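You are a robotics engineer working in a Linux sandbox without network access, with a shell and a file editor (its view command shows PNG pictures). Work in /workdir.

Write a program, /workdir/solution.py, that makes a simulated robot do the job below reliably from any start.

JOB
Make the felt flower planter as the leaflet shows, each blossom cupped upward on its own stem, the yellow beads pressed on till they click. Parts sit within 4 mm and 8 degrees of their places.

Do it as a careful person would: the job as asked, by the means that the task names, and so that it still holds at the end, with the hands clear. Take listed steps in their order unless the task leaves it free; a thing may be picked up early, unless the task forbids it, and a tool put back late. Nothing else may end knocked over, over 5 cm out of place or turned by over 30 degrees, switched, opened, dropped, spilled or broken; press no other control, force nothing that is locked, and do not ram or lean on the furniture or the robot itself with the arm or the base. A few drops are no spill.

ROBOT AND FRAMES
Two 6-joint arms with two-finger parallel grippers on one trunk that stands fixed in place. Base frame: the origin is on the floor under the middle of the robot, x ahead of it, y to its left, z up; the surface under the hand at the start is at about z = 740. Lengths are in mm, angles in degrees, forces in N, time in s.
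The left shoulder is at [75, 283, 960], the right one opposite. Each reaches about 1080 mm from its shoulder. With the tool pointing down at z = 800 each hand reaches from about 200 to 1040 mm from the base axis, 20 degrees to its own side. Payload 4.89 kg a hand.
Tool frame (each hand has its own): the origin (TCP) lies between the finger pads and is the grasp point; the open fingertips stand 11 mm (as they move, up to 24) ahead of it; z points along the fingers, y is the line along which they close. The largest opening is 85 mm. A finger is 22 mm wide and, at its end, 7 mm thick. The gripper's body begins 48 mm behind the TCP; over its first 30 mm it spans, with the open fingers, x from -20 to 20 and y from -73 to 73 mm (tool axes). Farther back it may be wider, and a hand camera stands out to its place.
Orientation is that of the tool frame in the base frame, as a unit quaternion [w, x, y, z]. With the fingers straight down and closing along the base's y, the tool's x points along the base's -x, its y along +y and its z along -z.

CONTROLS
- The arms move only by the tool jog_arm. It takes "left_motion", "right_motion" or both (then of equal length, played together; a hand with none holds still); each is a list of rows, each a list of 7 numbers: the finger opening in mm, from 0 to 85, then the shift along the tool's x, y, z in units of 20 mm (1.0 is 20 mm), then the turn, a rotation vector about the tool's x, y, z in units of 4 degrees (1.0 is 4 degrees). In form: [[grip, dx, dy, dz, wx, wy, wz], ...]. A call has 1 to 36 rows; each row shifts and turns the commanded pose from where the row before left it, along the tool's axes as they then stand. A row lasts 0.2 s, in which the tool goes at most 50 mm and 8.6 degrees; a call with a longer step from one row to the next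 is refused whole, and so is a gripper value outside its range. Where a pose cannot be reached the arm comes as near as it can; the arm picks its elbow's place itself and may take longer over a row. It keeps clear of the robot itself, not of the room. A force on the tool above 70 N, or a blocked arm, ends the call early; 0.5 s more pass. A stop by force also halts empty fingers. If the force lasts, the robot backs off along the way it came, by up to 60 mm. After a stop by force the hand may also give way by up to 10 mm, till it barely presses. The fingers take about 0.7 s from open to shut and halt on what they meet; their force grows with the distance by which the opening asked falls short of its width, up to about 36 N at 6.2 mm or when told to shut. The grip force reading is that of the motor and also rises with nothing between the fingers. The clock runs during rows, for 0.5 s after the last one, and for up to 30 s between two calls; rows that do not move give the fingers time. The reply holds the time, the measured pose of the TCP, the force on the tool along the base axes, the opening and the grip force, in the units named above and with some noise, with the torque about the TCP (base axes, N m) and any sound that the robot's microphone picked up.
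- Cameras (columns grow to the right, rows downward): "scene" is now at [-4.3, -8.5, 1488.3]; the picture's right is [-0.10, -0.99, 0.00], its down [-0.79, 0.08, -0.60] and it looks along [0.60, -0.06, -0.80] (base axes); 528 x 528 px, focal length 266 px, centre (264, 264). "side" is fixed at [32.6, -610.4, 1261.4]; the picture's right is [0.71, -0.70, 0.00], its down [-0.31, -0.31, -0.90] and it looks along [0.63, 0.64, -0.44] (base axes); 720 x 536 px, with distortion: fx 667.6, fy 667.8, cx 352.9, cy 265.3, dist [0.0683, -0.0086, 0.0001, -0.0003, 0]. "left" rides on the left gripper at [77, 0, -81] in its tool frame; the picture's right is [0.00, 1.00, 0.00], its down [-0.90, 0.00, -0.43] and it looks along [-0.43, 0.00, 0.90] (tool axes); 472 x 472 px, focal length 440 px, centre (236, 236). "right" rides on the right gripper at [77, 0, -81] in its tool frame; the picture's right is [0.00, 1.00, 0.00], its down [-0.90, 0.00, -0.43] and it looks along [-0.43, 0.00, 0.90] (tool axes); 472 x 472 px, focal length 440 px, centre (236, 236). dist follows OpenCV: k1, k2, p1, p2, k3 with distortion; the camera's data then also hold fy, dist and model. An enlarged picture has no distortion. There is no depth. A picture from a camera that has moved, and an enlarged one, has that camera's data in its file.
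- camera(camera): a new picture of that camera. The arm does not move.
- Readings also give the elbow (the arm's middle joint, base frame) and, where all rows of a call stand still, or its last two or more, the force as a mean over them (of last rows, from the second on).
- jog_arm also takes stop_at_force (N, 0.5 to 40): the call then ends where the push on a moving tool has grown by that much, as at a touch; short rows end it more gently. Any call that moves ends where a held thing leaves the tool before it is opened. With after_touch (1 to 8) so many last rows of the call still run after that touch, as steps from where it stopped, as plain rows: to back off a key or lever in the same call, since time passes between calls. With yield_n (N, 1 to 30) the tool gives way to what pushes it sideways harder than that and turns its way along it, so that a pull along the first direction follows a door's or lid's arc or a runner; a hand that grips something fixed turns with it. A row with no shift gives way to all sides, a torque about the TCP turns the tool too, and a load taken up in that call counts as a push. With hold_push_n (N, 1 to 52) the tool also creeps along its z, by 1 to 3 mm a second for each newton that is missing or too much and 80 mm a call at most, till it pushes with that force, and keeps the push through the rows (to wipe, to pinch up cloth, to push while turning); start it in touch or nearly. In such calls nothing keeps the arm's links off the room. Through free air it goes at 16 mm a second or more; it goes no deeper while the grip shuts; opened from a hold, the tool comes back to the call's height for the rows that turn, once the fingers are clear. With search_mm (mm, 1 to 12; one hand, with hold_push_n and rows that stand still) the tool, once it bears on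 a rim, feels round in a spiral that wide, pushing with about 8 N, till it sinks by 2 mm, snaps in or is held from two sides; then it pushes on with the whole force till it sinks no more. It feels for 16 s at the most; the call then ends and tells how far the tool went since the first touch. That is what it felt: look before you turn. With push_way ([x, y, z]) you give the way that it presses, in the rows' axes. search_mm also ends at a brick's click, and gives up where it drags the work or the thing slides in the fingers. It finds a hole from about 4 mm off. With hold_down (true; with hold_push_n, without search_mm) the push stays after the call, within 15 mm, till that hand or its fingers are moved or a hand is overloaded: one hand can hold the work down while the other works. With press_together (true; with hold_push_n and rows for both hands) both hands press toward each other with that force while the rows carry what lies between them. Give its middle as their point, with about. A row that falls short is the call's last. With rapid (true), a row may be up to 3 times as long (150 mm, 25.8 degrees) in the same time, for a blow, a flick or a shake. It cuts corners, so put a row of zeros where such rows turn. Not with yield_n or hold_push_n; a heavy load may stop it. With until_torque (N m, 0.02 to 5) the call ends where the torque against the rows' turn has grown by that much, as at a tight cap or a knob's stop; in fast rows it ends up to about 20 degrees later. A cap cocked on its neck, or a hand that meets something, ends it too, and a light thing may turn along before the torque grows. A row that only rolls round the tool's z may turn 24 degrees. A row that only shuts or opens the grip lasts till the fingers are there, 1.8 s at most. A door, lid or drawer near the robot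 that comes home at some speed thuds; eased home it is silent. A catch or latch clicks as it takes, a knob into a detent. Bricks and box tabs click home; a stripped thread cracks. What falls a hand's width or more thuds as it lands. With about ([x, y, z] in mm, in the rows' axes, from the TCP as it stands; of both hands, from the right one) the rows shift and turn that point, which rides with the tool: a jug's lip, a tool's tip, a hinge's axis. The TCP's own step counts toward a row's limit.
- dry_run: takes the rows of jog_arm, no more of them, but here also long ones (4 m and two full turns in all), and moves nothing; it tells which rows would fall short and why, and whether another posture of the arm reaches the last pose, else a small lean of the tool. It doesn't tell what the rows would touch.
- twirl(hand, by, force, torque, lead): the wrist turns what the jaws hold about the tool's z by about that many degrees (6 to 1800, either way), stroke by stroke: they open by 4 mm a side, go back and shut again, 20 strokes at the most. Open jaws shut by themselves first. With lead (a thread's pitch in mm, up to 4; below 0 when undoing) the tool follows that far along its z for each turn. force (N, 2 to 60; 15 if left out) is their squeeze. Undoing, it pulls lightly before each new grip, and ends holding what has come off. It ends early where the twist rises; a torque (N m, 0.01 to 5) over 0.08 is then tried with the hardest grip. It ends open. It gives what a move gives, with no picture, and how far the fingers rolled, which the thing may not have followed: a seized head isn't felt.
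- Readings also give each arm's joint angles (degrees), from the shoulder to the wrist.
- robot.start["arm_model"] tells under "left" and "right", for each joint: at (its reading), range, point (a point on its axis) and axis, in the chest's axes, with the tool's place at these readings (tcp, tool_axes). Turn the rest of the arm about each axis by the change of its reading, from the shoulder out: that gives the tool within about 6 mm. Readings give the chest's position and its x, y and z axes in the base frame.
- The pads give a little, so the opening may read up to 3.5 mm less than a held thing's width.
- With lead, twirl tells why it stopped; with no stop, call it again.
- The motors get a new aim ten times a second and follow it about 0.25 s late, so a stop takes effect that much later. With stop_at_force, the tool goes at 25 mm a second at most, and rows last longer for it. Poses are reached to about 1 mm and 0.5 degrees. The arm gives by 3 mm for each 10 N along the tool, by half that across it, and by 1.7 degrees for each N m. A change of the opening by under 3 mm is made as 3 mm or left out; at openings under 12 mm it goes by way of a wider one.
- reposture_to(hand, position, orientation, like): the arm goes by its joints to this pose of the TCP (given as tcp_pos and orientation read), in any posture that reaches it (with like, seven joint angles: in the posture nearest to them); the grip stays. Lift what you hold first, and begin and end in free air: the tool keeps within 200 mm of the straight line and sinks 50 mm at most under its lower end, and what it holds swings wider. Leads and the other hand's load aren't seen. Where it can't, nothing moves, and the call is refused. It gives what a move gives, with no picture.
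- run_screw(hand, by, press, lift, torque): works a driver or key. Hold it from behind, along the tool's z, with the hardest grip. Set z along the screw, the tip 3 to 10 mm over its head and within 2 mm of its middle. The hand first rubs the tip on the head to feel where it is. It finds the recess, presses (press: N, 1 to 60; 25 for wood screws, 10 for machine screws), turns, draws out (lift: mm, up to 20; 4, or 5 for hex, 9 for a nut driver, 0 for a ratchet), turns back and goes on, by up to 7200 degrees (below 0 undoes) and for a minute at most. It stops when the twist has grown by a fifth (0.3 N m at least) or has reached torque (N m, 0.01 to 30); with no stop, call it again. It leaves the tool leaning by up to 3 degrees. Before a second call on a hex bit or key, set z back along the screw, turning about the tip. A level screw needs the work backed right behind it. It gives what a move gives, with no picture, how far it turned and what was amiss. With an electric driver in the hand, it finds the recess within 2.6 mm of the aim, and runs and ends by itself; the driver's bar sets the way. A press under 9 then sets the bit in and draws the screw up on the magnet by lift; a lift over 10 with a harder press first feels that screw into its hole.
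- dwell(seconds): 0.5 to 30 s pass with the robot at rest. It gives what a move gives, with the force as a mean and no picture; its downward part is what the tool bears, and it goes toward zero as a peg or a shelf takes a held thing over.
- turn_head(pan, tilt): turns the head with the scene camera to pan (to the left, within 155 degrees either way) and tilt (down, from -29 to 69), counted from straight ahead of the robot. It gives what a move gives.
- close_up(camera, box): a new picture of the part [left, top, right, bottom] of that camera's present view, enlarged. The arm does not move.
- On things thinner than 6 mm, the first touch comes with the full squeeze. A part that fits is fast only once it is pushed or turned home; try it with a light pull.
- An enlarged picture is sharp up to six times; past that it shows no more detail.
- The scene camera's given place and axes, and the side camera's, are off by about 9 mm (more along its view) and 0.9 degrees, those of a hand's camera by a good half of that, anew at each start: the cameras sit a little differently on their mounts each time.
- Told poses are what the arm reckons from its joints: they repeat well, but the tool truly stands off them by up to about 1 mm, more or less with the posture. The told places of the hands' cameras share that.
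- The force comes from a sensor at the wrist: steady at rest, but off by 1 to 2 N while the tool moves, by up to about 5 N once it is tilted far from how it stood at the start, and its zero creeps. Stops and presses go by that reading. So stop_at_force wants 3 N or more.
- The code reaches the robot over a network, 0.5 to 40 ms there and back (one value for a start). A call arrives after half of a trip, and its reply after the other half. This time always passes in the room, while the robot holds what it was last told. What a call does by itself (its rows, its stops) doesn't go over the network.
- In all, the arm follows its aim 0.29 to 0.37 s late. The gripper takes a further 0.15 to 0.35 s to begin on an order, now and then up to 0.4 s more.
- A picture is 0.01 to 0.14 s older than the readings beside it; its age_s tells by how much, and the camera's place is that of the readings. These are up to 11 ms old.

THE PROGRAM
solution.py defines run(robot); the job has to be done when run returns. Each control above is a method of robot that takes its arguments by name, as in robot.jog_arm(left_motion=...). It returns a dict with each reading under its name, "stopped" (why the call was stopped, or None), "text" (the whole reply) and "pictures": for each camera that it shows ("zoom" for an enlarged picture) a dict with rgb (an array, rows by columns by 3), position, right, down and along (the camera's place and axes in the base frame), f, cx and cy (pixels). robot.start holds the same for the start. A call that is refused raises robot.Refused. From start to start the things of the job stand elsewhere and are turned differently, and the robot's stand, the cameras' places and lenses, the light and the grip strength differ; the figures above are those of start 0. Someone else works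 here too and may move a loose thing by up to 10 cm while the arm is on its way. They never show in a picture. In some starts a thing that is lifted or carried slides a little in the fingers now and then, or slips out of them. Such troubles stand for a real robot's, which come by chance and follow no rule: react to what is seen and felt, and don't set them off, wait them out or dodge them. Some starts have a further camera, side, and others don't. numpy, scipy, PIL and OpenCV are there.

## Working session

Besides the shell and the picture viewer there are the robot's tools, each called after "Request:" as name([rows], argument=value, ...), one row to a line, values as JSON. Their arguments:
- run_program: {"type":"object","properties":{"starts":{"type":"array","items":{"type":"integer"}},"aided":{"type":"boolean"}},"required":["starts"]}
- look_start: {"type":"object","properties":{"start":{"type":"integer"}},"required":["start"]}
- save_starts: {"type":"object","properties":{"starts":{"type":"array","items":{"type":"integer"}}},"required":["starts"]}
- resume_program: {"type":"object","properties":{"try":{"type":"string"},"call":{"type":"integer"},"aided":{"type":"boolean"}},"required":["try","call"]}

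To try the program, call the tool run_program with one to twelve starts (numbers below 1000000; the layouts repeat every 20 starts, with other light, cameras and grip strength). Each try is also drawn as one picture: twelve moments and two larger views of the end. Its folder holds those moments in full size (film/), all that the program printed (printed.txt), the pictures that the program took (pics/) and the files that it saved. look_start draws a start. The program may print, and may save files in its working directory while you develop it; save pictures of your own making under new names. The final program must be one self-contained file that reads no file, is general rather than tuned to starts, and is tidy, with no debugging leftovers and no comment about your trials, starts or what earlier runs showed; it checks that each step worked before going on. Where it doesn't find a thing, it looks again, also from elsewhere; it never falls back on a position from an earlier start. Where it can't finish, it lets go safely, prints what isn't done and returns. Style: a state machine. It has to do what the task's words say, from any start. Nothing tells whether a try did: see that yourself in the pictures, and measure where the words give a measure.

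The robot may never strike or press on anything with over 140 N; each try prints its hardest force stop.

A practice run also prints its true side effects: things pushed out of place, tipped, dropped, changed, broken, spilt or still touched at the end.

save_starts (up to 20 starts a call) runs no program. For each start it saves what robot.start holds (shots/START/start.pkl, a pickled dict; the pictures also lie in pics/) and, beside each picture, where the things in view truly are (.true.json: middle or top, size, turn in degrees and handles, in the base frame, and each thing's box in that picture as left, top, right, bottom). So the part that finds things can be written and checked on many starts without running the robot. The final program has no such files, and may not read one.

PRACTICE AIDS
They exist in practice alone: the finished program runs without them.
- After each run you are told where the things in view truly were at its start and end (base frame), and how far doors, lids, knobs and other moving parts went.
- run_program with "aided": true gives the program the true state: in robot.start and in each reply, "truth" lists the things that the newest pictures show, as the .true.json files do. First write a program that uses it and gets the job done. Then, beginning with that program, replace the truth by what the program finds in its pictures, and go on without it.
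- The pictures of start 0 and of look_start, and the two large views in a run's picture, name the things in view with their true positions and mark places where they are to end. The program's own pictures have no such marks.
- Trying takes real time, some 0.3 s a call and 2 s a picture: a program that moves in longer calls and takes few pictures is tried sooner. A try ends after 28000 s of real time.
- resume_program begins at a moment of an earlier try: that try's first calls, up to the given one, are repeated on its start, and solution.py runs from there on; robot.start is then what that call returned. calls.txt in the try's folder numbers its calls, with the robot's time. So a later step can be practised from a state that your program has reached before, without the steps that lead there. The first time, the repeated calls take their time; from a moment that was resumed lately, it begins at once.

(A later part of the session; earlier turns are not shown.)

```bash
cd /workdir; cat src/e_arm.py
```

```text
# ---------------------------------------------------------------------------------------------
# The arms
# ---------------------------------------------------------------------------------------------

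DOWN = turn(Y * 180)
CAMERA_MOUNT = shift(77, 0, -81.7) @ turn(Y * -25.5) @ turn(Z * 90)
PARKING = np.array([420.0, 540.0, 1000.0])
ROW_SHIFT, ROW_TURN, ROWS_A_CALL = 20.0, 4.0, 36


class Trouble(Exception):
    """A step didn't work out and has to be tried afresh."""


def tool_pose(at, yaw=0.0, tilt=0.0):
    """The tool pointing down; tilt turns it about the closing line, raising the camera's side."""
    return pose(at) @ turn(Z * yaw) @ DOWN @ turn(Y * tilt)


def yaw_of(tool):
    return heading(tool @ DOWN)


def raised(frame, by):
    return shift(z=by) @ frame


def hovering(tool, back, up):
    """The tool raised and drawn back from its camera's side, so that the camera sees where it was."""
    return pose(Z * up - back * unit(tool[:3, 0] * (1, 1, 0))) @ tool


def between(a, b, step):
    """Tool poses from a (left out) to b. The yaw never passes through a half turn."""
    ends = [np.r_[place(tool), rotation_vector(swing(-Z, tool[:3, 2])), yaw_of(tool)] for tool in (a, b)]
    way = ends[1] - ends[0]
    count = int(np.ceil(max(length(way[:3]) / step, (length(way[3:6]) + abs(way[6])) / 8.0, 1e-6)))
    points = (ends[0] + way * k / count for k in range(1, count + 1))
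    return [pose(point[:3]) @ turn(point[3:6]) @ turn(Z * point[6]) @ DOWN for point in points]


def tip_reach(opening):
    """How far the fingertips stand ahead of the tool's origin; they swing forward as they shut."""
    return float(np.sqrt(57.5 ** 2 - (opening / 2 - 5.5) ** 2)) - 33.4


def finger_boxes(opening):
    """The pads, the fingers' backs and the knuckles, as boxes in the tool's frame."""
    inner, tip = opening / 2, tip_reach(opening)
    one = np.array([((-11, inner, tip - 40), (11, inner + 7.5, tip)),
                    ((-11, inner + 7, tip - 40), (11, inner + 15, tip - 5)),
                    ((-15, inner + 2, tip - 68), (15, inner + 35, tip - 38))])
    return np.concatenate([one, np.sort(one * (1, -1, 1), axis=1)])


def hand_boxes(opening):
    """The fingers, the gripper's body, its socket, the camera and the wrist."""
    half = min(73.0, opening / 2 + 58)
    return np.concatenate([finger_boxes(opening),
                           [((-20, -half, -90), (20, half, -44)), ((-40, -40, -150), (40, 40, -78)),
                            ((-56, -20, -135), (-30, 20, -80)), ((40, -18, -130), (104, 18, -79)),
                            ((-45, -45, -200), (45, 45, -142))]])


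class Linkage:
    """An arm's joints, for telling beforehand which poses it reaches."""

    MOVING = [0, 1, 3, 4, 5, 6]

    def __init__(self, model, chest):
        self.points = carry(chest, np.array(model['point'])[self.MOVING])
        self.axes = np.array(model['axis'])[self.MOVING] @ chest[:3, :3].T
        self.rest = np.array(model['at'])[self.MOVING]
        self.limits = np.array(model['range'], float)[self.MOVING] + (3, -3)
        self.limits[2, 0], self.limits[4, 0] = 16, 12
        self.tool = chest @ pose(model['tcp'], np.array(model['tool_axes']).T)

    def forward(self, angles):
        moved, points, axes = np.eye(4), [], []
        for point, axis, angle in zip(self.points, self.axes, angles - self.rest):
            points.append(carry(moved, point))
            axes.append(moved[:3, :3] @ axis)
            link = turn(axis * angle)
            link[:3, 3] = point - link[:3, :3] @ point
            moved = moved @ link
        return moved @ self.tool, np.array(points), np.array(axes)

    def solve(self, tool):
        """The joint angles and the joints' places for a tool pose, or None out of reach."""
        angles = self.rest.copy()
        angles[5] += self.axes[5, 2] * (yaw_of(tool) - yaw_of(self.tool))
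        for _ in range(25):
            now, points, axes = self.forward(angles)
            miss = np.r_[place(tool) - place(now), 300 * np.radians(rotation_vector(tool @ inverse(now)))]
            if length(miss) < 1:
                inside = np.all((angles > self.limits[:, 0]) & (angles < self.limits[:, 1]))
                return (angles, points) if inside else None
            slopes = np.c_[np.cross(axes, place(now) - points), 300 * axes].T
            step = np.degrees(np.linalg.solve(slopes.T @ slopes + 100 * np.eye(6), slopes.T @ miss))
            angles += step / max(1.0, np.abs(step).max() / 25)
        return None


class Arm:
    """One arm with its gripper and camera. Its poses are in the frame that both arms share."""

    def __init__(self, robot, name):
        self.robot, self.name, self.reply = robot, name, robot.start
        chest = pose(self.reply['chest position'], np.array(self.reply['chest axes']).T)
        self.linkage = Linkage(self.reply['arm_model'][name], chest)
        self.parking = tool_pose(PARKING * (1, 1 if name == 'left' else -1, 1))
        self.bias, self.mount, self.calibrated = np.eye(4), CAMERA_MOUNT, False
        picture = self.reply['pictures'][name]
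        self.cast = light_cast(picture['rgb'])
        self.whole = View(picture, np.eye(4), self.cast)
        self.grip = float(np.clip(self.opening, 0, 85))
        self.aim = self.tool
        self.load, self.hold, self.width = None, None, None
        self.clicked = False

    @property
    def tool(self):
        w, x, y, z = self.reply[self.name + '_orientation']
        return self.bias @ pose(self.reply[self.name + '_tcp_pos'], Rotation.from_quat([x, y, z, w]).as_matrix())

    @property
    def opening(self):
        return self.reply[self.name + '_opening']

    @property
    def squeezing(self):
        return self.reply[self.name + '_finger_force'] > 2 and self.opening > 1

    @property
    def gap(self):
        """The room between the pads: the held part's width, else the opening asked."""
        return self.width if self.load else self.grip

    def jog(self, rows, **options):
        self.reply = self.robot.jog_arm(**{self.name + '_motion': [list(map(float, row)) for row in rows]}, **options)
        sounds = self.reply['text'].partition('heard:')[2].partition('\n')[0]
        self.clicked |= 'snap' in sounds or 'click' in sounds
        return self.reply['stopped']

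    def follow(self, poses, touch=None):
        """Goes through the poses, one a row. With touch (N), tells whether a touch ended the move."""
        steps = [inverse(a) @ b for a, b in zip([self.aim] + poses, poses)]
        rows = [(self.grip, *place(step) / ROW_SHIFT, *rotation_vector(step) / ROW_TURN) for step in steps]
        for first in range(0, len(rows), ROWS_A_CALL):
            stopped = self.jog(rows[first:first + ROWS_A_CALL], **({'stop_at_force': touch} if touch else {}))
            if stopped:
                self.aim = self.tool
                if touch and 'as much as was asked' in stopped:
                    return True
                raise Trouble(f'the {self.name} arm was stopped: {stopped}')
        # The arm moves in steps of about a millimetre, so its aim lies within half a step unless it is held back.
        lag = inverse(self.tool) @ poses[-1]
        slack = pose(np.clip(0.7 * place(lag), -0.5, 0.5)) @ turn(np.clip(0.7 * rotation_vector(lag), -0.2, 0.2))
        self.aim = poses[-1] if length(self.reply[self.name + '_force']) > 9 else self.tool @ slack
        if length(place(lag)) > 5 + 0.012 * sum(length(place(step)) for step in steps):
            raise Trouble(f'the {self.name} arm fell short of its aim')
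        return False

    def move(self, target, step=40.0, touch=None):
        return self.follow(between(self.aim, target, step), touch)

    def settle(self, target, point=(0, 0, 0)):
        """Corrects the last move till the tool's point stands over where the target puts it."""
        for _ in range(3):
            miss = (carry(target, point) - carry(self.tool, point)) * (1, 1, 0)
            if np.abs(self.tool[:3, :2].T @ miss).max() < 0.6:
                break
            self.aim = self.tool
            self.follow([pose(miss) @ self.tool] * 2)

    def press(self, forces, target):
        """Presses along the tool, keeping over the target, with one force after another till something clicks."""
        still, leaning = (self.grip, 0, 0, 0, 0, 0, 0), np.zeros(3)
        for force in forces:
            if not self.clicked:
                aside = place(inverse(self.tool) @ target) * (1, 1, 0)
                self.jog([(self.grip, *aside / ROW_SHIFT, 0, 0, 0)] + [still] * 4, hold_push_n=force)
                leaning += aside
        # The arm has given under the force, so its aim lies deeper than it stands.
        self.jog([(self.grip, *(-leaning - Z * 25) / 5 / ROW_SHIFT, 0, 0, 0)] * 5)
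        self.aim = self.tool

        self.grip = float(np.clip(opening, 0, 85))
        if self.jog([(self.grip, 0, 0, 0, 0, 0, 0)]):
            self.aim = self.tool

    def look(self, points=None, margin=6.0):
        """A picture from the hand's camera, enlarged round the points if there are any."""
        frame = self.tool @ self.mount
        if points is None:
            return View(self.robot.camera(camera=self.name)['pictures'][self.name], frame, self.cast)
        self.whole.frame = frame
        box = self.whole.box(points, margin)
        return View(self.robot.close_up(camera=self.name, box=box)['pictures']['zoom'], frame, self.cast)

    def hiders(self):
        """What of the hand and its load stands between the camera and the table."""
        fingers = [carry(self.tool, corners(*box)) for box in finger_boxes(self.gap)]
        load = [carry(self.tool @ self.hold, piece) for piece in self.load.shape.pieces] if self.load else []
        return fingers + load

    def finger_fronts(self):
        """The fingers' sides toward the camera, which hide some of a held part."""
        fronts = [corners((high[0] - 1, *low[1:]), high) for low, high in finger_boxes(self.gap)]
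        return [carry(self.tool, front) for front in fronts]
```

```bash
cd /workdir; cat src/f_planning.py
```

```text
# ---------------------------------------------------------------------------------------------
# Room to move
# ---------------------------------------------------------------------------------------------

WRIST_RADIUS, HANDS_APART = 62.0, 260.0
HOLDER_POINTS = np.vstack([ring(radius, z, 8) + spot for spot in HOLDERS['large'] + HOLDERS['small']
                           for radius, z in ((6, -5), (6, 0), (2, 4), (2, 8))]
                          + [ring(2, z, 4) + spot for spot in BEAD_PEGS for z in (3, 7)])


def box_gap(points, boxes, weights=(1, 1, 1)):
    """The least distance between the points and the boxes; below zero inside one."""
    gaps = np.maximum(boxes[:, 0] - points[:, None], points[:, None] - boxes[:, 1]) * weights
    return float((np.linalg.norm(gaps.clip(0), axis=2) + gaps.max(2).clip(max=0)).min(initial=np.inf))


@lru_cache(maxsize=None)
def hand_model(opening):
    """The hand's boxes and points on them."""
    boxes = hand_boxes(opening)
    return boxes, np.array([point for box in boxes for point in itertools.product(*np.linspace(*box, 3).T)])


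class Room:
    """Tells how much room a hand and its load have among the fixtures, the leaflet and some points."""

    def __init__(self, kit, points, leaflet_foot):
        self.to_kit, self.leaflet_foot = inverse(kit), leaflet_foot
        self.points = np.vstack([carry(kit, HOLDER_POINTS), *points])
        self.tree = cKDTree(self.points)
        self.reached = {}

    def from_fixtures(self, points):
        """Heights are known better than places, so a gap beneath the points counts for more."""
        local = carry(self.to_kit, points)
        height, slope = local[:, 2] - TABLE_TOP, np.radians(LEAFLET_SLOPE)
        before_leaflet = (self.leaflet_foot - local[:, 0]) * np.cos(slope) + height * np.sin(slope)
        return min(box_gap(local, FIXTURES, (1, 1, 2.5)), np.maximum(before_leaflet, height - LEAFLET_HEIGHT).min())

    def for_points(self, points):
        return min(self.tree.query(points)[0].min(), self.from_fixtures(points))

    def for_hand(self, tool, opening):
        boxes, points = hand_model(round(opening))
        near = self.points[self.tree.query_ball_point(carry(tool, (0, 0, -70)), 150)]
        return min(box_gap(carry(inverse(tool), near), boxes), self.from_fixtures(carry(tool, points)))

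    def for_arm(self, arm, tool):
        room = self.for_hand(tool, max(arm.gap, arm.grip))
        if arm.load:
            load = carry(tool @ arm.hold, arm.load.shape.points)
            room = min(room, self.for_points(np.vstack([load, load - Z * SLIDES[arm.load.kind]])))
        return room

    def reaches(self, arm, tool):
        """Whether the arm reaches the pose with its wrist clear, and away from the parked hand."""
        solution = arm.linkage.solve(inverse(arm.bias) @ tool)
        if solution is None:
            return False
        wrist = solution[1][3:]
        from_parked = np.vstack([wrist, place(tool)])[:, :2] - place(arm.parking)[:2] * (1, -1)
        if np.linalg.norm(from_parked, axis=1).min() < HANDS_APART:
            return False
        skin = (wrist[:, None] + WRIST_RADIUS * np.r_[np.eye(3), -np.eye(3)]).reshape(-1, 3)
        return self.tree.query(wrist)[0].min() > WRIST_RADIUS and self.from_fixtures(skin) > 0

    def reaches_down(self, arm, tool):
        """Whether the arm reaches the pose and can come down to it from above and behind."""
        key = arm.name, tool.tobytes()
        if key not in self.reached:
            self.reached[key] = all(self.reaches(arm, hovering(tool, *way)) for way in ((30, 130), (0, 130), (0, 0)))
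        return self.reached[key]

    def route(self, arm, target):
        """Tool poses up, across and down to the target, as low as is safe."""
        start = arm.aim
        ends = min(self.for_arm(arm, start), self.for_arm(arm, target))
        ways = [(start, target, min(ends - 0.5, 14.0))] if ends > 5 else []
        for level in max(start[2, 3], target[2, 3]) + np.arange(0, 260, 15):
            ways.append((raised(start, level - start[2, 3]), raised(target, level - target[2, 3]), 14.0))
        for first, last, needed in ways:
            if (all(self.for_arm(arm, tool) >= needed for tool in [first] + between(first, last, 12))
                    and all(self.reaches(arm, tool) for tool in between(first, last, 80)[::-2])):
                legs = [between(a, b, 40) + [b] for a, b in ((start, first), (first, last), (last, target))
                        if not np.allclose(a, b, atol=1e-3)]
                return sum(legs, []) or [target]
        raise Trouble(f'the {arm.name} arm has no clear way')


# ---------------------------------------------------------------------------------------------
# Grasps
# ---------------------------------------------------------------------------------------------

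PICK_TILTS = (0, -14, 14, -28, 28, -40, 42, 52, 62)
PUT_TILTS = (-48, -38, -28, -14, 0, 14, 28, 42, 52, 62, 68)
# Where on a pad a part may be held: how far behind its tip, and how far from its middle line.
PAD_SPOTS = ([(depth, 0) for depth in (8, 5.5, 3.3, 1.3)]
             + [(depth, side * aside) for depth, aside in ((6, 5), (3.3, 6.5), (2.2, 8.5), (1, 9.8)) for side in (-1, 1)])


@dataclass
class Move:
    """A way to take a part: the frames it may be taken in and put down in, and how the fingers hold it.

    hold is the part's pose in the tool's frame, and width what lies between the pads.
    """

    sources: list
    goals: Iterable
    hold: np.ndarray
    width: float
    cost: float = 0.0
    home: bool = True

    @property
    def open(self):
        return max(self.width + 12, 20.0)

    @property
    def release(self):
        return max(self.width + 7, 16.0)


@dataclass
class Plan:
    """Which arm makes which move, from where to where."""

    arm: Arm
    move: Move
    source: np.ndarray
    goal: np.ndarray
    cost: float

    @property
    def pick(self):
        return self.source @ inverse(self.move.hold)


def gripping(at_pads, width, depth, aside):
    """The tool pose that has the point at_pads so far behind the fingertips and off the pads' middle line."""
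    return at_pads @ shift(-aside, 0, depth - tip_reach(width))


def spun(frame, period):
    """The frames that a part of this period can't be told from."""
    return [frame @ turn(Z * spin) for spin in np.arange(0, 360, period or 15)]


def moves_upright(part, home):
    """The ways to take an upright part along its axis to its place."""
    def move(width, height, depth, spin=0.0, off_axis=0.0, aside=0.0, tilt=0.0, cost=0.0):
        tool = gripping(tool_pose(turn(Z * spin)[:3, 1] * off_axis + Z * height, spin, tilt), width, depth, aside)
        return Move(spun(part.frame, part.period), spun(home, part.period), inverse(tool), width, cost + abs(tilt) / 5)

    if part.kind == 'leaf':
        return [move(4, 48, 10, spin=90)]
    if part.kind == 'stem':
        return [move(16, part.shape.top - PIN - 6, 14, tilt=tilt) for tilt in (0, 14, 26)]
    if part.kind == 'bead':
        return [move(2 * BEAD_RADIUS, BEAD_HEIGHT / 2, 3, aside=aside, cost=abs(aside) / 2) for aside in (0, -6, 6)]
    # One pad meets one petal of a blossom and the other meets two.
    middle, radius = PETALS[part.kind][:2]
    one, two = middle + radius, middle * np.cos(np.radians(36)) + radius
    height = 2.0 if part.kind == 'large' else 4.6
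    return [move(one + two, height + higher, 0, spin, side * (one - two) / 2, cost=3 * higher)
            for higher in (0, 3.5) for spin, side in ((0, -1), (180, 1))]


def grip_lines(part):
    """Where else the pads can meet the part: a point and a direction in its frame, the width there and a cost."""
    up = part.frame[2, :3]
    across = [unit(np.cross(Z, up))] if abs(up[2]) < 0.98 else ring(1, count=24)[:12] @ part.frame[:3, :3]
    if part.kind == 'leaf':
        return [(Z * 45, Y, 24.5, 0), (Z * 48, X, 4, 0)] + [(Z * 19, way, 12, 3) for way in across]
    if part.kind == 'stem':
        seat = part.shape.top - PIN
        return [(Z * z, way, width, cost) for z, width, cost in ((seat - 6, 16, 0), (seat - 38, 8, 0.5), (25, 8, 3))
                for way in across]
    if part.kind == 'bead':
        return [(part.shape.middle, way, 2 * BEAD_RADIUS, 0) for way in across] + [(part.shape.middle, Z, BEAD_HEIGHT, 3)]
    # Across the two petals that flank a third.
    middle, radius, curve, rise = PETALS[part.kind]
    along, half = middle * np.cos(np.radians(72)), middle * np.sin(np.radians(72)) + radius
    height = rise + curve * (along ** 2 + half ** 2) + 0.5
    return [(carry(petal, (along, 0, height)), petal[:3, 1], 2 * half, 0) for petal in spun(turn(Z * -90), 72)]


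def holds(part, room):
    """The ways in which the fingers have room to take the part as it lies, as moves that have no goal yet."""
    found = []
    for (point, way, width, cost), side, tilt in itertools.product(grip_lines(part), (1, -1), PICK_TILTS):
        way = side * part.frame[:3, :3] @ way
        if abs(way[2]) > 0.65:
            continue
        # Felt that is taken by its rim may lie a little aslant between level fingers.
        if width > 20 and abs(way[2]) < 0.3:
            width, way = width * length(way[:2]), unit(way * (1, 1, 0))
        down = unit(np.cross(way, np.cross(way, Z)))
        at_pads = pose(carry(part.frame, point), np.c_[np.cross(way, down), way, down]) @ turn(Y * tilt)
        for depth, aside in PAD_SPOTS:
            tool = gripping(at_pads, width, depth, aside)
            move = Move([part.frame], [], inverse(tool) @ part.frame, width,
                        cost + 7 / min(depth, 11 - abs(aside)) + abs(tilt) / 60 + 4 * abs(way[2]))
            if (room.for_hand(tool, width) > 1 and any(rate_stands(room, move.sources, move.hold, move.open))
                    and box_gap(carry(move.hold, part.shape.points), hand_model(round(width + 4))[0]) > 0):
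                found.append(move)
    return found


def moves_tilted(part, moves, home):
    """Those of the holds that take a leaf or a stem to its hole with its foot in the camera's sight."""
    return [replace(move, goals=spun(home, part.period), cost=move.cost + 6 * move.hold[0, 2] ** 2)
            for move in moves if move.hold[0, 2] < 0.1 and move.hold[2, 2] < -0.6]


def moves_aside(part, moves, spots):
    """The ways to put the part down on a spare spot: a leaf or a stem lying flat, anything else upright."""
    def goals(frame):
        # What doesn't stand has its axis along the board's edge, which leaves room for a leaning hand.
        yaws = np.arange(0, 360, 30) if lean(frame) < 30 else np.array([-90, 90]) - bearing(frame[:3, 2])
        return (spot @ turn(Z * yaw) @ frame for spot in spots for yaw in yaws)

    def laid(move, tilt):
        tool = tool_pose((0, 0, 0), 0, tilt)
        frame = tool @ move.hold
        lowest = carry(frame, part.shape.points)[:, 2].min()
        fall = max(lowest - carry(tool, hand_model(round(move.width))[1])[:, 2].min() + 0.6, 0)
        frame = pose((*-carry(frame, part.shape.middle)[:2], fall - lowest)) @ frame
        amiss = abs(lean(frame) - 90) if part.kind in ('leaf', 'stem') else lean(frame)
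        # Short of standing on its rim, a blossom topples onto its foot.
        cost = amiss / 15 + 15 * (amiss > 90) + 0.8 * max(amiss - 80, 0) if part.blossom else amiss / 4
        cost += move.cost + abs(tilt) / 60 + fall * (0.3 if part.blossom else 1.5)
        return replace(move, goals=goals(frame), cost=cost, home=False)

    return [best for move in moves
            for best in sorted((laid(move, tilt) for tilt in PUT_TILTS), key=lambda each: each.cost)[:2]]


def rate_stands(room, frames, hold, opening):
    """The frames at which the hand has room to come down on the part, each with its tool pose and a cost."""
    for frame in frames:
        tool = frame @ inverse(hold)
        if tool[2, 2] < -0.3 and abs(yaw_of(tool)) < 166:
            gap = room.for_hand(tool, opening)
            if gap > 1:
                gap = min(gap, *(room.for_hand(raised(tool, by), opening) for by in (12, 25, 45, 70, 100)))
            if gap > 1:
                yield frame, tool, 12 / min(gap, 10) + max(abs(yaw_of(tool)) - 110, 0) / 30


class Planner:
    """Chooses among moves. The first arm is preferred; variety adds chance to the costs, for trying another way."""

    def __init__(self, arms, pick_room, put_room, variety=0.0):
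        self.arms, self.pick_room, self.put_room, self.variety = arms, pick_room, put_room, variety

    def chance(self):
        return RANDOM.uniform(0, self.variety)

    def plan(self, move):
        """The cheapest way for an arm to make the move, or None."""
        picks = list(rate_stands(self.pick_room, move.sources, move.hold, move.open))
        if not any(self.pick_room.reaches_down(arm, pick) for _, pick, _ in picks for arm in self.arms):
            return None
        puts, options = rate_stands(self.put_room, move.goals, move.hold, move.release), []
        for (source, pick, pick_cost), (goal, put, put_cost) in itertools.product(picks, puts):
            cost = move.cost + pick_cost + put_cost + abs(yaw_of(put) - yaw_of(pick)) / 120
            for rank, arm in enumerate(self.arms):
                way = length(place(pick) - place(arm.parking)) / 400 + abs(yaw_of(pick) - yaw_of(arm.aim)) / 240
                options.append((Plan(arm, move, source, goal, cost + way + 0.4 * rank + self.chance()), pick, put))
        return next((plan for plan, pick, put in sorted(options, key=lambda option: option[0].cost)
                     if self.pick_room.reaches_down(plan.arm, pick) and self.put_room.reaches_down(plan.arm, put)), None)

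    def best(self, moves):
        """The best of the first few moves that can be made, cheapest first, or None."""
        plans = map(self.plan, sorted(moves, key=lambda move: move.cost + self.chance()))
        return min(itertools.islice(filter(None, plans), 6), key=lambda plan: plan.cost + self.chance(), default=None)


def aimed(arm, point, distance, yaw, tilt):
    """The tool pose that has the point in the middle of the hand camera's picture."""
    tool = tool_pose((0, 0, 0), yaw, tilt)
    return pose(point - carry(tool @ arm.mount, Z * distance)) @ tool
```

```bash
cd /workdir; cat src/g_job.py
```

```text
# ---------------------------------------------------------------------------------------------
# The job, as a state machine
# ---------------------------------------------------------------------------------------------

TRIES = 14
TOUCH = 4.0
LOOK_HEIGHT = 55.0
# By how much the opening asked falls short of a part's width; a leaf gives most.
SQUEEZE = {'leaf': 8.5, 'stem': 5.5, 'large': 5.5, 'small': 5.5, 'bead': 5.5}
PRESS_FORCES = (16, 24, 32, 42, 52)
# Fingers that hold a small blossom or a bead would bear on the cup below before the part is home.
LEFT_SHORT = {'small': 2.5, 'bead': 6.0}
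# How far back from its hole or pin, and how far above it, a part is held for aiming.
HOVER = {'leaf': (12, 31), 'stem': (12, 25), 'large': (28, 30), 'small': (22, 26), 'bead': (12, 18)}
# Where to try next, along the tool's x and y, after a part has missed its hole or pin.
NUDGES = ((0, 0), (0, 0), (-1.5, 0), (1.5, 0), (0, 1.5), (0, -1.5))

# A stance is the tool's (yaw, tilt). Of a group of them, the first that is clear and within reach is taken.
# Calibration: where along the planter the camera is aimed, from how far, and in which stances.
CALIBRATION_VIEWS = ((0, 300, ((0, 0), (0, -12), (0, 12))),
                     (-50, 190, ((85, 0), (85, -12), (85, 12), (85, 24))),
                     (-70, 190, ((0, 25), (40, 25), (-40, 25), (0, 12), (0, 0))),
                     (70, 190, ((0, -22), (-40, -22), (40, -22), (0, -12))),
                     (50, 190, ((-85, 0), (-85, -12), (-85, 12), (-85, 24))))
SURVEY_STANCES = (((0, 10), (0, 0), (0, -12), (0, 20)), ((90, 15), (-90, 15), (60, 0), (-60, 0)))
SIDE_STANCES = (((75, 0), (55, 0), (100, 10)), ((-75, 0), (-55, 0), (-100, 10)),
                ((0, -5), (0, 8), (0, -15)), ((0, 45), (0, 32), (150, 5), (-150, 5)))
# Middles of the survey pictures and spots for setting things down, in the kit's frame.
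SURVEY = ((60, -220), (60, 30), (40, -450), (-140, -220), (40, 260), (-140, 30), (-140, -450), (-140, 260), (40, 480))
SPARE_SPOTS = [(x, y) for x in (-135, -180) for y in range(-280, 281, 40)]


class State(Enum):
    FIND_KIT = auto()
    CALIBRATE = auto()
    CHOOSE = auto()
    SEARCH = auto()
    LOCATE = auto()
    PICK = auto()
    SET_DOWN = auto()
    AIM = auto()
    INSERT = auto()
    PRESS = auto()
    VERIFY = auto()
    RECOVER = auto()
    FINISH = auto()
    END = auto()


class Job:
    """Each state is the method of its name, which returns the next state."""

    def __init__(self, robot):
        self.robot = robot
        self.arms = [Arm(robot, 'right'), Arm(robot, 'left')]
        self.parts = parts_in_order()
        self.kit = self.part = self.plan = self.entry = None
        self.leaflet_foot = LEAFLET_FEET[0]
        self.tries = Counter()      # for each part, how often it had to be tried afresh or set aside
        self.misses = 0             # how often aiming or fitting has failed in the present grip

    def run(self):
        state = State.FIND_KIT
        while state is not State.END:
            try:
                state = getattr(self, state.name.lower())()
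            except (Trouble, self.robot.Refused) as trouble:
                print(f'{self.part or "kit"}: {trouble}')
                self.tries[self.part] += 1
                state = State.RECOVER if self.tries[self.part] < 2 * TRIES else State.END
        missing = [str(part) for part in self.parts if not part.done]
        print('Not done: ' + ', '.join(missing) if missing else 'The planter is finished.')

    # Moving and measuring ---------------------------------------------------------------------

    @property
    def arm(self):
        """The arm at work; the other one is parked."""
        return self.arms[0]

    def placed(self, *but):
        """The parts whose places are known and that aren't in the hand."""
        return [part for part in self.parts if part.frame is not None and part.rests != 'hand' and part not in but]

    def room(self, *without):
        return Room(self.kit, [part.points() for part in self.placed(*without)], self.leaflet_foot)

    def go(self, arm, target):
        if arm is not self.arm:
            self.arm.follow(self.room().route(self.arm, self.arm.parking))
            self.arms.reverse()
        arm.follow(self.room().route(arm, target))

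    def face(self, point, distance, stances, arms=None):
        """Points a hand's camera at the point, from farther off if need be. Tells whether that could be done."""
        room = self.room()
        arms = arms or sorted(self.arms, key=lambda arm: length(point - place(arm.parking)) - 250 * (arm is self.arm))
        for farther, arm, (yaw, tilt) in itertools.product((0, 60, 120), arms, stances):
            tool = aimed(arm, point, distance + farther, yaw, tilt)
            if room.for_arm(arm, tool) > 15 and room.reaches(arm, tool):
                self.go(arm, tool)
                return True
        return False

    def hiders(self, view, part, middle):
        """The hand, its load and what stands between the camera and the part's middle."""
        pieces = [piece for other in self.placed(part) for piece in other.pieces()]
        tops = [carry(self.kit, corners((*low[:2], high[2]), high)) for low, high in FIXTURES[:3]]
        return (self.arm.hiders() + [top for top in tops if top[0, 2] > middle[2]]
                + [piece for piece in pieces if view.depth(piece.mean(0)) < view.depth(middle) - 10])

    def measure(self, part, prior, spread, pivot=None, reach=4.0):
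        """Looks at a part that isn't in the hand and fits its pose."""
        shape = part.seen_shape()
        view = self.arm.look(carry(prior, shape.points), margin=reach + 3)
        hiders = self.hiders(view, part, carry(prior, shape.middle))
        return fit_shape([(view, hiders)], shape, prior, spread, pivot, reach=reach)

    def home(self, part, like=None):
        """The part's frame in its place, of its look-alike turns the one nearest to that of like."""
        home = self.kit @ part.goal
        if like is None:
            return home
        spin = heading(like) - heading(home)
        return home @ turn(Z * (spin - wrap(spin, part.period) if part.period else spin))

    def off_home(self, part):
        """How far the part is from its place: the larger shift of its two ends, and the turn."""
        home, ends = self.home(part, part.frame), np.outer((0, part.shape.top), Z)
        shifts = np.linalg.norm(carry(part.frame, ends) - carry(home, ends), axis=1)
        return shifts.max(), length(rotation_vector(inverse(home) @ part.frame))

    def let_go(self):
        arm = self.arm
        arm.load.frame, arm.load = arm.tool @ arm.hold, None
        arm.set_grip(self.plan.move.release)

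    # Getting ready ----------------------------------------------------------------------------

    def find_kit(self):
        for arm in self.arms:
            arm.move(arm.parking)
        for pan, tilt in ((0, 50), (25, 55), (-25, 55), (0, 35)):
            self.robot.turn_head(pan=pan, tilt=tilt)
            picture = self.robot.camera(camera='scene')['pictures']['scene']
            view = View(picture, told_frame(picture), light_cast(picture['rgb']))
            kit = match_kit(view, np.array([620.0, 0.0, 783.0]), (300, 400), 4)
            if kit is not None:
                box = view.box(carry(kit, corners((-90, -340, BOARD_TOP), (170, 340, 100))), 10)
                picture = self.robot.close_up(camera='scene', box=box)['pictures']['zoom']
                view = View(picture, told_frame(picture), view.cast)
                self.kit = match_kit(view, place(kit), (40, 40), 2)
            if self.kit is not None:
                sort_holders(view, self.kit, self.parts)
                return State.CALIBRATE
        raise Trouble('the head camera does not see it')

    def shoot_holes(self, arm, view, kit):
        """Close pictures of the pairs of holes that the view shows, as (tool pose, view, eyelets) shots."""
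        fingers, shots = view.cover(arm.hiders()), []
        for column in range(4):
            rims = {number: carry(kit, ring(8) + HOLES[number]) for number in (column, column + 4)}
            pixels = {number: view.project(rim) for number, rim in rims.items()}
            numbers = [number for number, rim in pixels.items()
                       if view.shows(rim).all() and not view.lookup(fingers, rim).any()]
            if numbers:
                close = arm.look(np.vstack([rims[number] for number in numbers]))
                shots.append((arm.tool, close, eyelet_pixels(close, kit, numbers)))
        return shots

    def calibrate(self):
        """Finds how a hand's camera sits, and where the planter stands, from several views of the holes."""
        arm = next(arm for arm in self.arms if not arm.calibrated)
        kit, series = self.kit, []
        for y, distance, stances in CALIBRATION_VIEWS:
            if self.face(carry(kit, Y * y), distance, stances, [arm]):
                view = arm.look()
                matched = match_holes(view, kit, 25 if series else 50)
                if matched is not None:
                    kit = kit if series else matched
                    series.append(self.shoot_holes(arm, view, matched))
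        if sum(sum(len(eyelets) for _, _, eyelets in shots) > 1 for shots in series) < 4:
            raise Trouble(f'the {arm.name} camera does not see the holes well')
        mount, kit, error = solve_mount(sum(series, []), arm.mount, kit)
        if error > 0.8:
            raise Trouble(f'the views of the {arm.name} camera do not agree')
        arm.mount, arm.calibrated = mount, True
        if all(each.calibrated for each in self.arms):
            arm.bias = self.kit @ inverse(kit)
            arm.aim = arm.bias @ arm.aim
            return State.CHOOSE
        for part in self.placed():
            part.frame = kit @ inverse(self.kit) @ part.frame
        self.kit = kit
        return State.CALIBRATE

    # Finding a part ---------------------------------------------------------------------------

    def waiting(self):
        """The parts still to be fitted, without those that are given up and those that belong on top of them."""
        left = [part for part in self.parts if not part.done]
        given_up = [part for part in left if self.tries[part] > TRIES]
        return [part for part in left if not any(other is part or other.bears(part) for other in given_up)]

    def choose(self):
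        """A part that was lost or has fallen on fitted ones, else the leaflet's next.

        Beads that the flowers would shut in are set aside before the stems go in.
        """
        waiting = self.waiting()
        if not waiting:
            return State.FINISH
        lost = (part for part in waiting if part.frame is None and part.last_seen is not None)
        fallen = (part for part in waiting if part.frame is not None and part.rests == 'loose'
                  and any(other.rests == 'fitted' and other.gap_to(part) < 8 for other in self.parts))
        awkward = (part for part in waiting if waiting[0].kind != 'leaf' and part.kind == 'bead' and not self.handy(part))
        part = self.part = next(itertools.chain(lost, fallen, awkward, waiting))
        if part.frame is None:
            return State.SEARCH
        if part.rests != 'fitted':
            return State.LOCATE
        self.face(part.middle(), 200, sum(SIDE_STANCES[2::-1], ()))
        return State.PRESS if part.kind == 'bead' and not part.clicked else State.VERIFY

    def handy(self, bead):
        """Whether the bead stands upright where it can be picked once the flowers are up."""
        if bead.frame is None or bead.rests == 'fitted':
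            return bead.frame is not None
        flowers = [carry(self.home(part), part.shape.points) for part in self.parts]
        room = Room(self.kit, flowers + [part.points() for part in self.placed(bead)], LEAFLET_FEET[0])
        move = moves_upright(bead, self.home(bead))[0]
        stands = rate_stands(room, move.sources, move.hold, move.open + 4)
        return lean(bead.frame) < 10 and any(room.reaches_down(arm, tool) for _, tool, _ in stands for arm in self.arms)

    def search(self):
        """Looks where the part was last seen, then over the table, nearest first."""
        part = self.part
        alike = [other for other in self.parts if other.kind == 'bead'] if part.kind == 'bead' else [part]
        lost = [other for other in alike if other.frame is None]
        middles = [carry(self.kit, (x, y, BOARD_TOP)) for x, y in SURVEY]
        if part.last_seen is not None:
            last = np.r_[part.last_seen[:2], middles[0][2]]
            middles = sorted(middles + [last], key=lambda middle: length(middle - last))
        for stances, middle in itertools.product(SURVEY_STANCES, middles):
            for arm in self.arms:
                arm.grip = 85.0
            if self.face(middle, 380, stances):
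                sightings = sightings_in(self.arm.look(), self.kit, part, self.placed(), self.arm.hiders())
                for first in sorted(sightings, key=lambda each: length(each.spot - middle))[:len(lost) + 2]:
                    if lost and self.examine(lost[0], first):
                        self.found(lost.pop(0))
            if not lost:
                break
        if part.frame is None:
            raise Trouble('it is nowhere to be seen')
        return State.CHOOSE

    def found(self, part):
        """Tells from where a part was found whether it is in its place, or in some other hole, after all."""
        shift_off, turn_off = self.off_home(part)
        if shift_off < 7 and turn_off < 12:
            part.rests = 'fitted'
            part.done = part.clicked if part.kind == 'bead' else shift_off < 3.5 and turn_off < 6
        elif part.kind in ('leaf', 'stem') and in_hole(self.kit, part.frame):
            part.rests = 'holder'

    def sight(self, part, points, first):
        """The patch in a picture of the points that shows the same thing as the first sighting, or None."""
        view = self.arm.look(points, margin=0.7 * part.shape.size + 14)

        def mismatch(sighting):
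            middle = crossing(first, sighting)
            height = middle[2] - first.spot[2]
            return first.misses(middle) + 0.01 * height if -20 < height < 200 else np.inf

        best = min(sightings_in(view, self.kit, part, self.placed(), self.arm.hiders()), key=mismatch, default=None)
        if best is None or mismatch(best) > 3 + 0.15 * part.shape.size:
            return None
        best.hiders = self.hiders(view, part, crossing(first, best))
        return best

    def examine(self, part, first):
        """Finds the pose of what a distant sighting shows, from several sides. Tells whether it is the part."""
        points, sightings = first.over_spot((0, 50, 150)), []
        order = sorted(SIDE_STANCES[:2], key=lambda stances: abs(stances[0][0] - yaw_of(self.arm.aim)))
        for stances in (order[0], SIDE_STANCES[2], order[1], SIDE_STANCES[3]):
< truncated lines 287-306 >
...ad, sighting, middle):
        """Fits the bead and looks at one of its ends to tell which has the hole."""
        fit = fit_bead(sighting, self.kit, bead, middle)
        if not fit.good:
            return None
        frame, along = hole_down(sighting.view, fit.frame), wrap(bearing(fit.frame[:3, 2]), 180)
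        for yaw in (along, np.clip(wrap(along + 180), -150, 150)):
            if frame is None and self.face(middle, 190, ((yaw, -12), (yaw, -4))):
                view = self.arm.look(middle[None], margin=16)
                sights = [(view, self.hiders(view, bead, middle))]
                again = fit_shape(sights, bead.shape, fit.frame, (3, 3, 0.1, 2, 2, 8), reach=6)
                frame = hole_down(view, again.frame) if again.good else None
        return frame

    # Taking a part ----------------------------------------------------------------------------

    def spare_spots(self, part):
        """Free spots before the board; all but a bead go farther from its edge."""
        room = self.room(part)
        spots = [self.kit @ shift(x - 45 * (part.kind != 'bead'), y, TABLE_TOP) for x, y in SPARE_SPOTS]
        spots = [spot for spot in spots if room.tree.query(place(spot))[0] > 50 + part.shape.size / 2]
        return sorted(spots, key=lambda spot: length(place(spot) - part.middle()))[:9:3]

    def options(self, part, room):
        """Lists of moves, the best first: straight to its place if its turn has come, else to a spare spot."""
        due = part is self.waiting()[0]
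        home = raised(self.home(part), LEFT_SHORT.get(part.kind, 0))
        if due and lean(part.frame) < (20 if part.blossom else 10):
            yield moves_upright(part, home)
        moves = holds(part, room)
        if due and part.kind in ('leaf', 'stem'):
            yield moves_tilted(part, moves, home)
        yield moves_aside(part, moves, self.spare_spots(part))

    def make_plan(self, part):
        """Allows less for the leaflet, and at last lets the fingers brush a cup under the part, till there is a way."""
        def cups_under(frame):
            return [other for other in self.placed(part)
                    if other.blossom and other.rests == 'fitted' and length(other.middle() - place(frame)) < 30]

        brushed = [[]] * len(LEAFLET_FEET) + [cups_under(part.frame)]
        for self.leaflet_foot, cups in zip(LEAFLET_FEET + LEAFLET_FEET[:1], brushed):
            # The cup under a small blossom or a bead in its place is allowed for in LEFT_SHORT.
            put_room = self.room(part, *cups_under(self.home(part)))
            planner = Planner(self.arms, self.room(part, *cups), put_room, variety=max(self.tries[part] - 2, 0) / 2)
            for moves in self.options(part, planner.pick_room):
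                if plan := planner.best(moves):
                    return plan
        return None

    def way_to(self, part):
        """The part and a plan for it, else a neighbour that is in the way and a plan for setting that aside."""
        neighbours = [other for other in self.placed(part) if other.rests != 'fitted' and other.gap_to(part) < 45]
        for candidate in [part] + sorted(neighbours, key=part.gap_to):
            if plan := self.make_plan(candidate):
                return candidate, plan
        raise Trouble('neither hand can get at it')

    def locate(self):
        """Plans the grasp, and measures the part again from just above it."""
        part, plan = self.part, self.plan = self.way_to(self.part)
        plan.arm.grip = plan.move.open
        self.go(plan.arm, raised(plan.pick, LOOK_HEIGHT))
        rooted = part.kind in ('leaf', 'stem') and part.rests != 'loose'
        turnable = bool(part.period) or 10 < lean(part.frame) < 170
        tilt = 0.0 if part.rests == 'loose' and lean(part.frame) < 3 else 1.5
        fit = self.measure(part, plan.source, (2, 2, 0.3, tilt, tilt, 5 * turnable), np.zeros(3) if rooted else None)
        if not fit.good:
            part.lose()
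            raise Trouble('it is not where it was')
        gripped = carry(inverse(plan.move.hold), Z * tip_reach(plan.move.width))
        yaw = rotation_vector(fit.frame @ inverse(plan.source))[2] * turnable
        stand = turn(Z * yaw) @ pose(axes=plan.source[:3, :3])
        moved = (carry(fit.frame, gripped) - carry(plan.source, gripped)) * (1, 1, 0)
        part.frame = plan.source = pose(carry(plan.source, gripped) + moved - carry(stand, gripped)) @ stand
        return State.PICK

    def pick(self):
        arm, part, plan = self.arm, self.part, self.plan
        # Where the pads have only a low rim to meet, their tips go right down to the surface.
        down = raised(plan.pick, -0.8 * (part.rests == 'loose' and part.kind != 'bead'))
        over = raised(down, arm.aim[2, 3] - down[2, 3])
        if arm.follow(between(arm.aim, over, 5) + between(over, down, 5), TOUCH) and arm.tool[2, 3] > down[2, 3] + 3:
            raise Trouble('the fingers met something on the way down')
        arm.set_grip(plan.move.width - SQUEEZE[part.kind])
        if not arm.squeezing or arm.opening > plan.move.width + 3:
            raise Trouble(f'the fingers closed to {arm.opening} mm')
        if part.kind == 'bead' and arm.opening < plan.move.width - 1.5:
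            part.frame = raised(part.frame, -2.5)
            raise Trouble('the fingers have only its top')
        arm.load, arm.width, arm.hold = part, plan.move.width, inverse(arm.tool) @ part.frame
        arm.hold[1, 3] = plan.move.hold[1, 3]
        part.rests, self.misses = 'hand', 0
        arm.move(raised(arm.aim, part.travel + 10), 10)
        return State.AIM if plan.move.home else State.SET_DOWN

    def set_down(self):
        """Puts the held part on a spare spot, from where it is taken afresh."""
        arm, part = self.arm, self.part
        self.tries[part] += 1
        if self.plan.move.home:
            part.frame = arm.tool @ arm.hold
            held = Move([raised(part.frame, 60)], [], arm.hold, arm.width)
            plan = Planner([arm], self.room(), self.room()).best(moves_aside(part, [held], self.spare_spots(part)))
            if plan is None:
                raise Trouble('there is no spot to put it down')
            self.plan = plan
        put = self.plan.goal @ inverse(arm.hold)
        self.go(arm, raised(put, 15))
        arm.move(raised(put, -0.5), 3, TOUCH)
        self.let_go()
        part.lose()
        arm.move(arm.aim @ shift(z=-50), 15)
        return State.CHOOSE

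    # Fitting a part ---------------------------------------------------------------------------

    def aim(self):
        """Measures the part in the hand, and its hole or pin, in one picture."""
        arm, part = self.arm, self.part
        entry = pose(carry(self.home(part), Z * part.travel), self.plan.goal[:3, :3])
        hover, room = hovering(entry @ inverse(arm.hold), *HOVER[part.kind]), self.room()
        hovers = [raised(hover, by) for by in range(3 * self.misses, 80, 8)]
        self.go(arm, next((tool for tool in hovers if room.for_arm(arm, tool) > 8), hovers[0]))
        shapes = part.held_shapes(arm.hold[1, :3], arm.opening / arm.width)
        foot = carry(arm.tool @ arm.hold, shapes[0].points[shapes[0].points[:, 2] < 80])
        view = arm.look(np.vstack([foot, carry(entry, lathe((0, 8), (-12, 8)))]), 20 if self.misses else 6)
        if not self.measure_hold(view, shapes):
            arm.hold = self.plan.move.hold
            beside_hole = raised(arm.aim, entry[2, 3] - 3 - (arm.aim @ arm.hold)[2, 3])
            if part.kind in ('leaf', 'stem') and arm.move(beside_hole, 2, TOUCH):
                self.note_touch(entry)
            raise Trouble('it is not where it was in the fingers')
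        self.entry = pose((*self.measure_mouth(view, entry)[:2], entry[2, 3]), entry[:3, :3])
        return State.INSERT

    def measure_hold(self, view, shapes):
        """Fits the part in the fingers, where it may have swung about the pads. Tells whether it is seen."""
        arm, part = self.arm, self.part
        pads = arm.tool @ shift(z=tip_reach(arm.width) - 5)
        spread = 1.5, 0.5, 1.0 if part.blossom else 0.1, 1.0, 3.0, 2.0 * bool(part.period)
        held, best = arm.tool @ arm.hold, Fit(None)
        for swung, shape in itertools.product((0, -5, 5, -10, 10, -16, 16, -24, 24), shapes):
            prior = pads @ turn(Y * swung) @ inverse(pads) @ held
            fit = fit_shape([(view, arm.finger_fronts())], shape, prior, spread,
                            carry(inverse(prior), place(pads)), arm.tool[:3, :3], reach=5)
            best = fit if fit.share > best.share + 0.05 else best
            if best.share > 0.62:
                break
        if best.good:
            arm.hold = inverse(arm.tool) @ best.frame
        return best.good

    def note_touch(self, entry):
        """The foot's touch at the entry's height tells how far the part has slid, which one picture can't."""
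        hold = self.plan.move.hold
        self.arm.hold = hold @ shift(z=entry[2, 3] - 1 - (self.arm.tool @ hold)[2, 3])

    def measure_mouth(self, view, entry):
        """Where the hole or the pin's top is. Both are known beforehand, so one that is hidden does no harm."""
        part, hiders = self.part, self.arm.hiders()
        if part.kind in ('leaf', 'stem'):
            eyelet = eyelet_shape(part.column + 4 * (part.kind == 'stem'))
            fit = fit_shape([(view, hiders)], eyelet, entry, (1.5, 1.5, 0.1, 0, 0, 0), reach=3)
            return place(fit.frame if fit.good else entry)
        stem = next(stem for stem in self.parts if stem.kind == 'stem' and stem.column == part.column)
        shape = stem_shape(stem.sort, stem.shape.top - (45 if part.kind == 'large' else part.travel))
        fit = fit_shape([(view, hiders)], shape, self.home(stem), (0.3, 0.3, 0.2, 1.2, 1.2, 0), np.zeros(3), reach=6)
        if not fit.good and not self.misses:
            raise Trouble('its stem is not seen')
        return carry(fit.frame if fit.good else stem.frame, Z * stem.shape.top)

    def insert(self):
        arm, part = self.arm, self.part
        entry = self.entry if part.period else pose(place(self.entry)) @ turn(Z * heading(arm.tool @ arm.hold))
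        nudge = carry(turn(Z * yaw_of(arm.tool)), (*NUDGES[self.misses % len(NUDGES)], 0))
        at_mouth = pose(nudge) @ entry @ inverse(arm.hold)
        over, level = raised(at_mouth, 5), raised(at_mouth, arm.aim[2, 3] - at_mouth[2, 3])
        depth, arm.clicked = part.travel - LEFT_SHORT.get(part.kind, -1.0), False
        arm.move(level, 15)
        touched = arm.move(over, 4, TOUCH)
        if not touched:
            arm.settle(over, place(arm.hold))
            touched = arm.move(raised(arm.aim, at_mouth[2, 3] - depth - arm.aim[2, 3]), 2, TOUCH)
        reached = at_mouth[2, 3] - arm.tool[2, 3]
        if touched and reached < min(depth - 1, 4.5):
            if reached < -0.5:
                self.note_touch(entry)
            raise Trouble(f'it stopped {depth - reached:.0f} mm short')
        # A stem that leans in its hole is drawn upright.
        upright = (place(self.home(part)) - place(entry)) * (1, 1, 0)
        if part.blossom and length(upright) > 1.2:
            arm.move(pose(upright) @ arm.aim, 1)
        self.let_go()
        part.rests, part.clicked = 'fitted', arm.clicked
        arm.move(raised(arm.aim, LOOK_HEIGHT), 20)
        if lean(arm.tool) < 165:
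            return State.CHOOSE
        return State.PRESS if part.kind == 'bead' and not part.clicked else State.VERIFY

    def press(self):
        """Pushes a bead home with the shut fingertips, harder and harder till it clicks."""
        arm, part = self.arm, self.part
        seat = carry(self.home(part), Z * 2.5)
        fit = self.measure(part, pose((*place(part.frame)[:2], seat[2])), (2, 2, 0.5, 2, 2, 0))
        if not fit.good:
            part.lose()
            raise Trouble('it has not stayed on its stem')
        part.frame, arm.clicked = fit.frame, False
        arm.set_grip(0)
        on_top = tool_pose(carry(part.frame, Z * BEAD_HEIGHT) + Z * tip_reach(0), yaw_of(arm.aim))
        arm.move(raised(on_top, 6))
        arm.move(raised(on_top, -8), 2, TOUCH)
        arm.press(PRESS_FORCES, on_top)
        part.clicked, arm.grip = arm.clicked, 30.0
        arm.move(raised(on_top, LOOK_HEIGHT - 10), 10)
        if not part.clicked:
            part.lose()
            raise Trouble('it has not clicked')
        return State.VERIFY

    def verify(self):
        """Checks that the part sits in its place. One that sits badly is taken out and fitted again."""
        part = self.part
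        spread = (0.4, 0.4, 2, 2, 2, 6) if part.kind in ('leaf', 'stem') else (2, 2, 1, 3, 3, 6)
        fit = self.measure(part, self.home(part, part.frame), spread, np.zeros(3), reach=5)
        if not fit.good:
            part.lose()
            raise Trouble('it is not seen in its place')
        part.frame = fit.frame
        shift_off, turn_off = self.off_home(part)
        if part.kind != 'bead' and (shift_off > 3.5 or turn_off > 6):
            print(f'{part}: it is {shift_off:.0f} mm and {turn_off:.0f} degrees off')
            self.tries[part] += 1
            return State.LOCATE if self.tries[part] <= TRIES else State.CHOOSE
        part.done = True
        return State.CHOOSE

    # Ending and starting afresh ---------------------------------------------------------------

    def recover(self):
        arm = self.arm
        giving_up = self.tries[self.part] > TRIES
        if not all(each.calibrated for each in self.arms):
            self.kit = self.kit if any(each.calibrated for each in self.arms) or giving_up else None
            return State.FINISH if giving_up else State.FIND_KIT if self.kit is None else State.CALIBRATE
        if arm.load:
            arm.move(raised(arm.aim, 20), 10)
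            if arm.squeezing:
                self.misses += 1
                go_on = self.plan.move.home and self.misses < len(NUDGES) and not giving_up
                return State.AIM if go_on else State.SET_DOWN
            self.note_fall()
        if self.plan and arm.grip < self.plan.move.release:
            arm.set_grip(self.plan.move.release)
        arm.move(raised(arm.aim, 50), 15)
        return State.CHOOSE

    def note_fall(self):
        """The load has left the fingers. It is sought, and the parts that it may have hit are checked again."""
        arm, part = self.arm, self.part
        part.frame, arm.load = arm.tool @ arm.hold, None
        part.lose()
        uppermost = {(other.column, other.kind == 'leaf'): other for other in self.parts if other.done}
        for other in uppermost.values():
            if other.kind != 'bead' and length((other.middle() - part.last_seen)[:2]) < 90:
                other.done = False

    def finish(self):
        if self.kit is not None:
            self.arm.follow(self.room().route(self.arm, self.arm.parking))
        return State.END


def run(robot):
    Job(robot).run()
```

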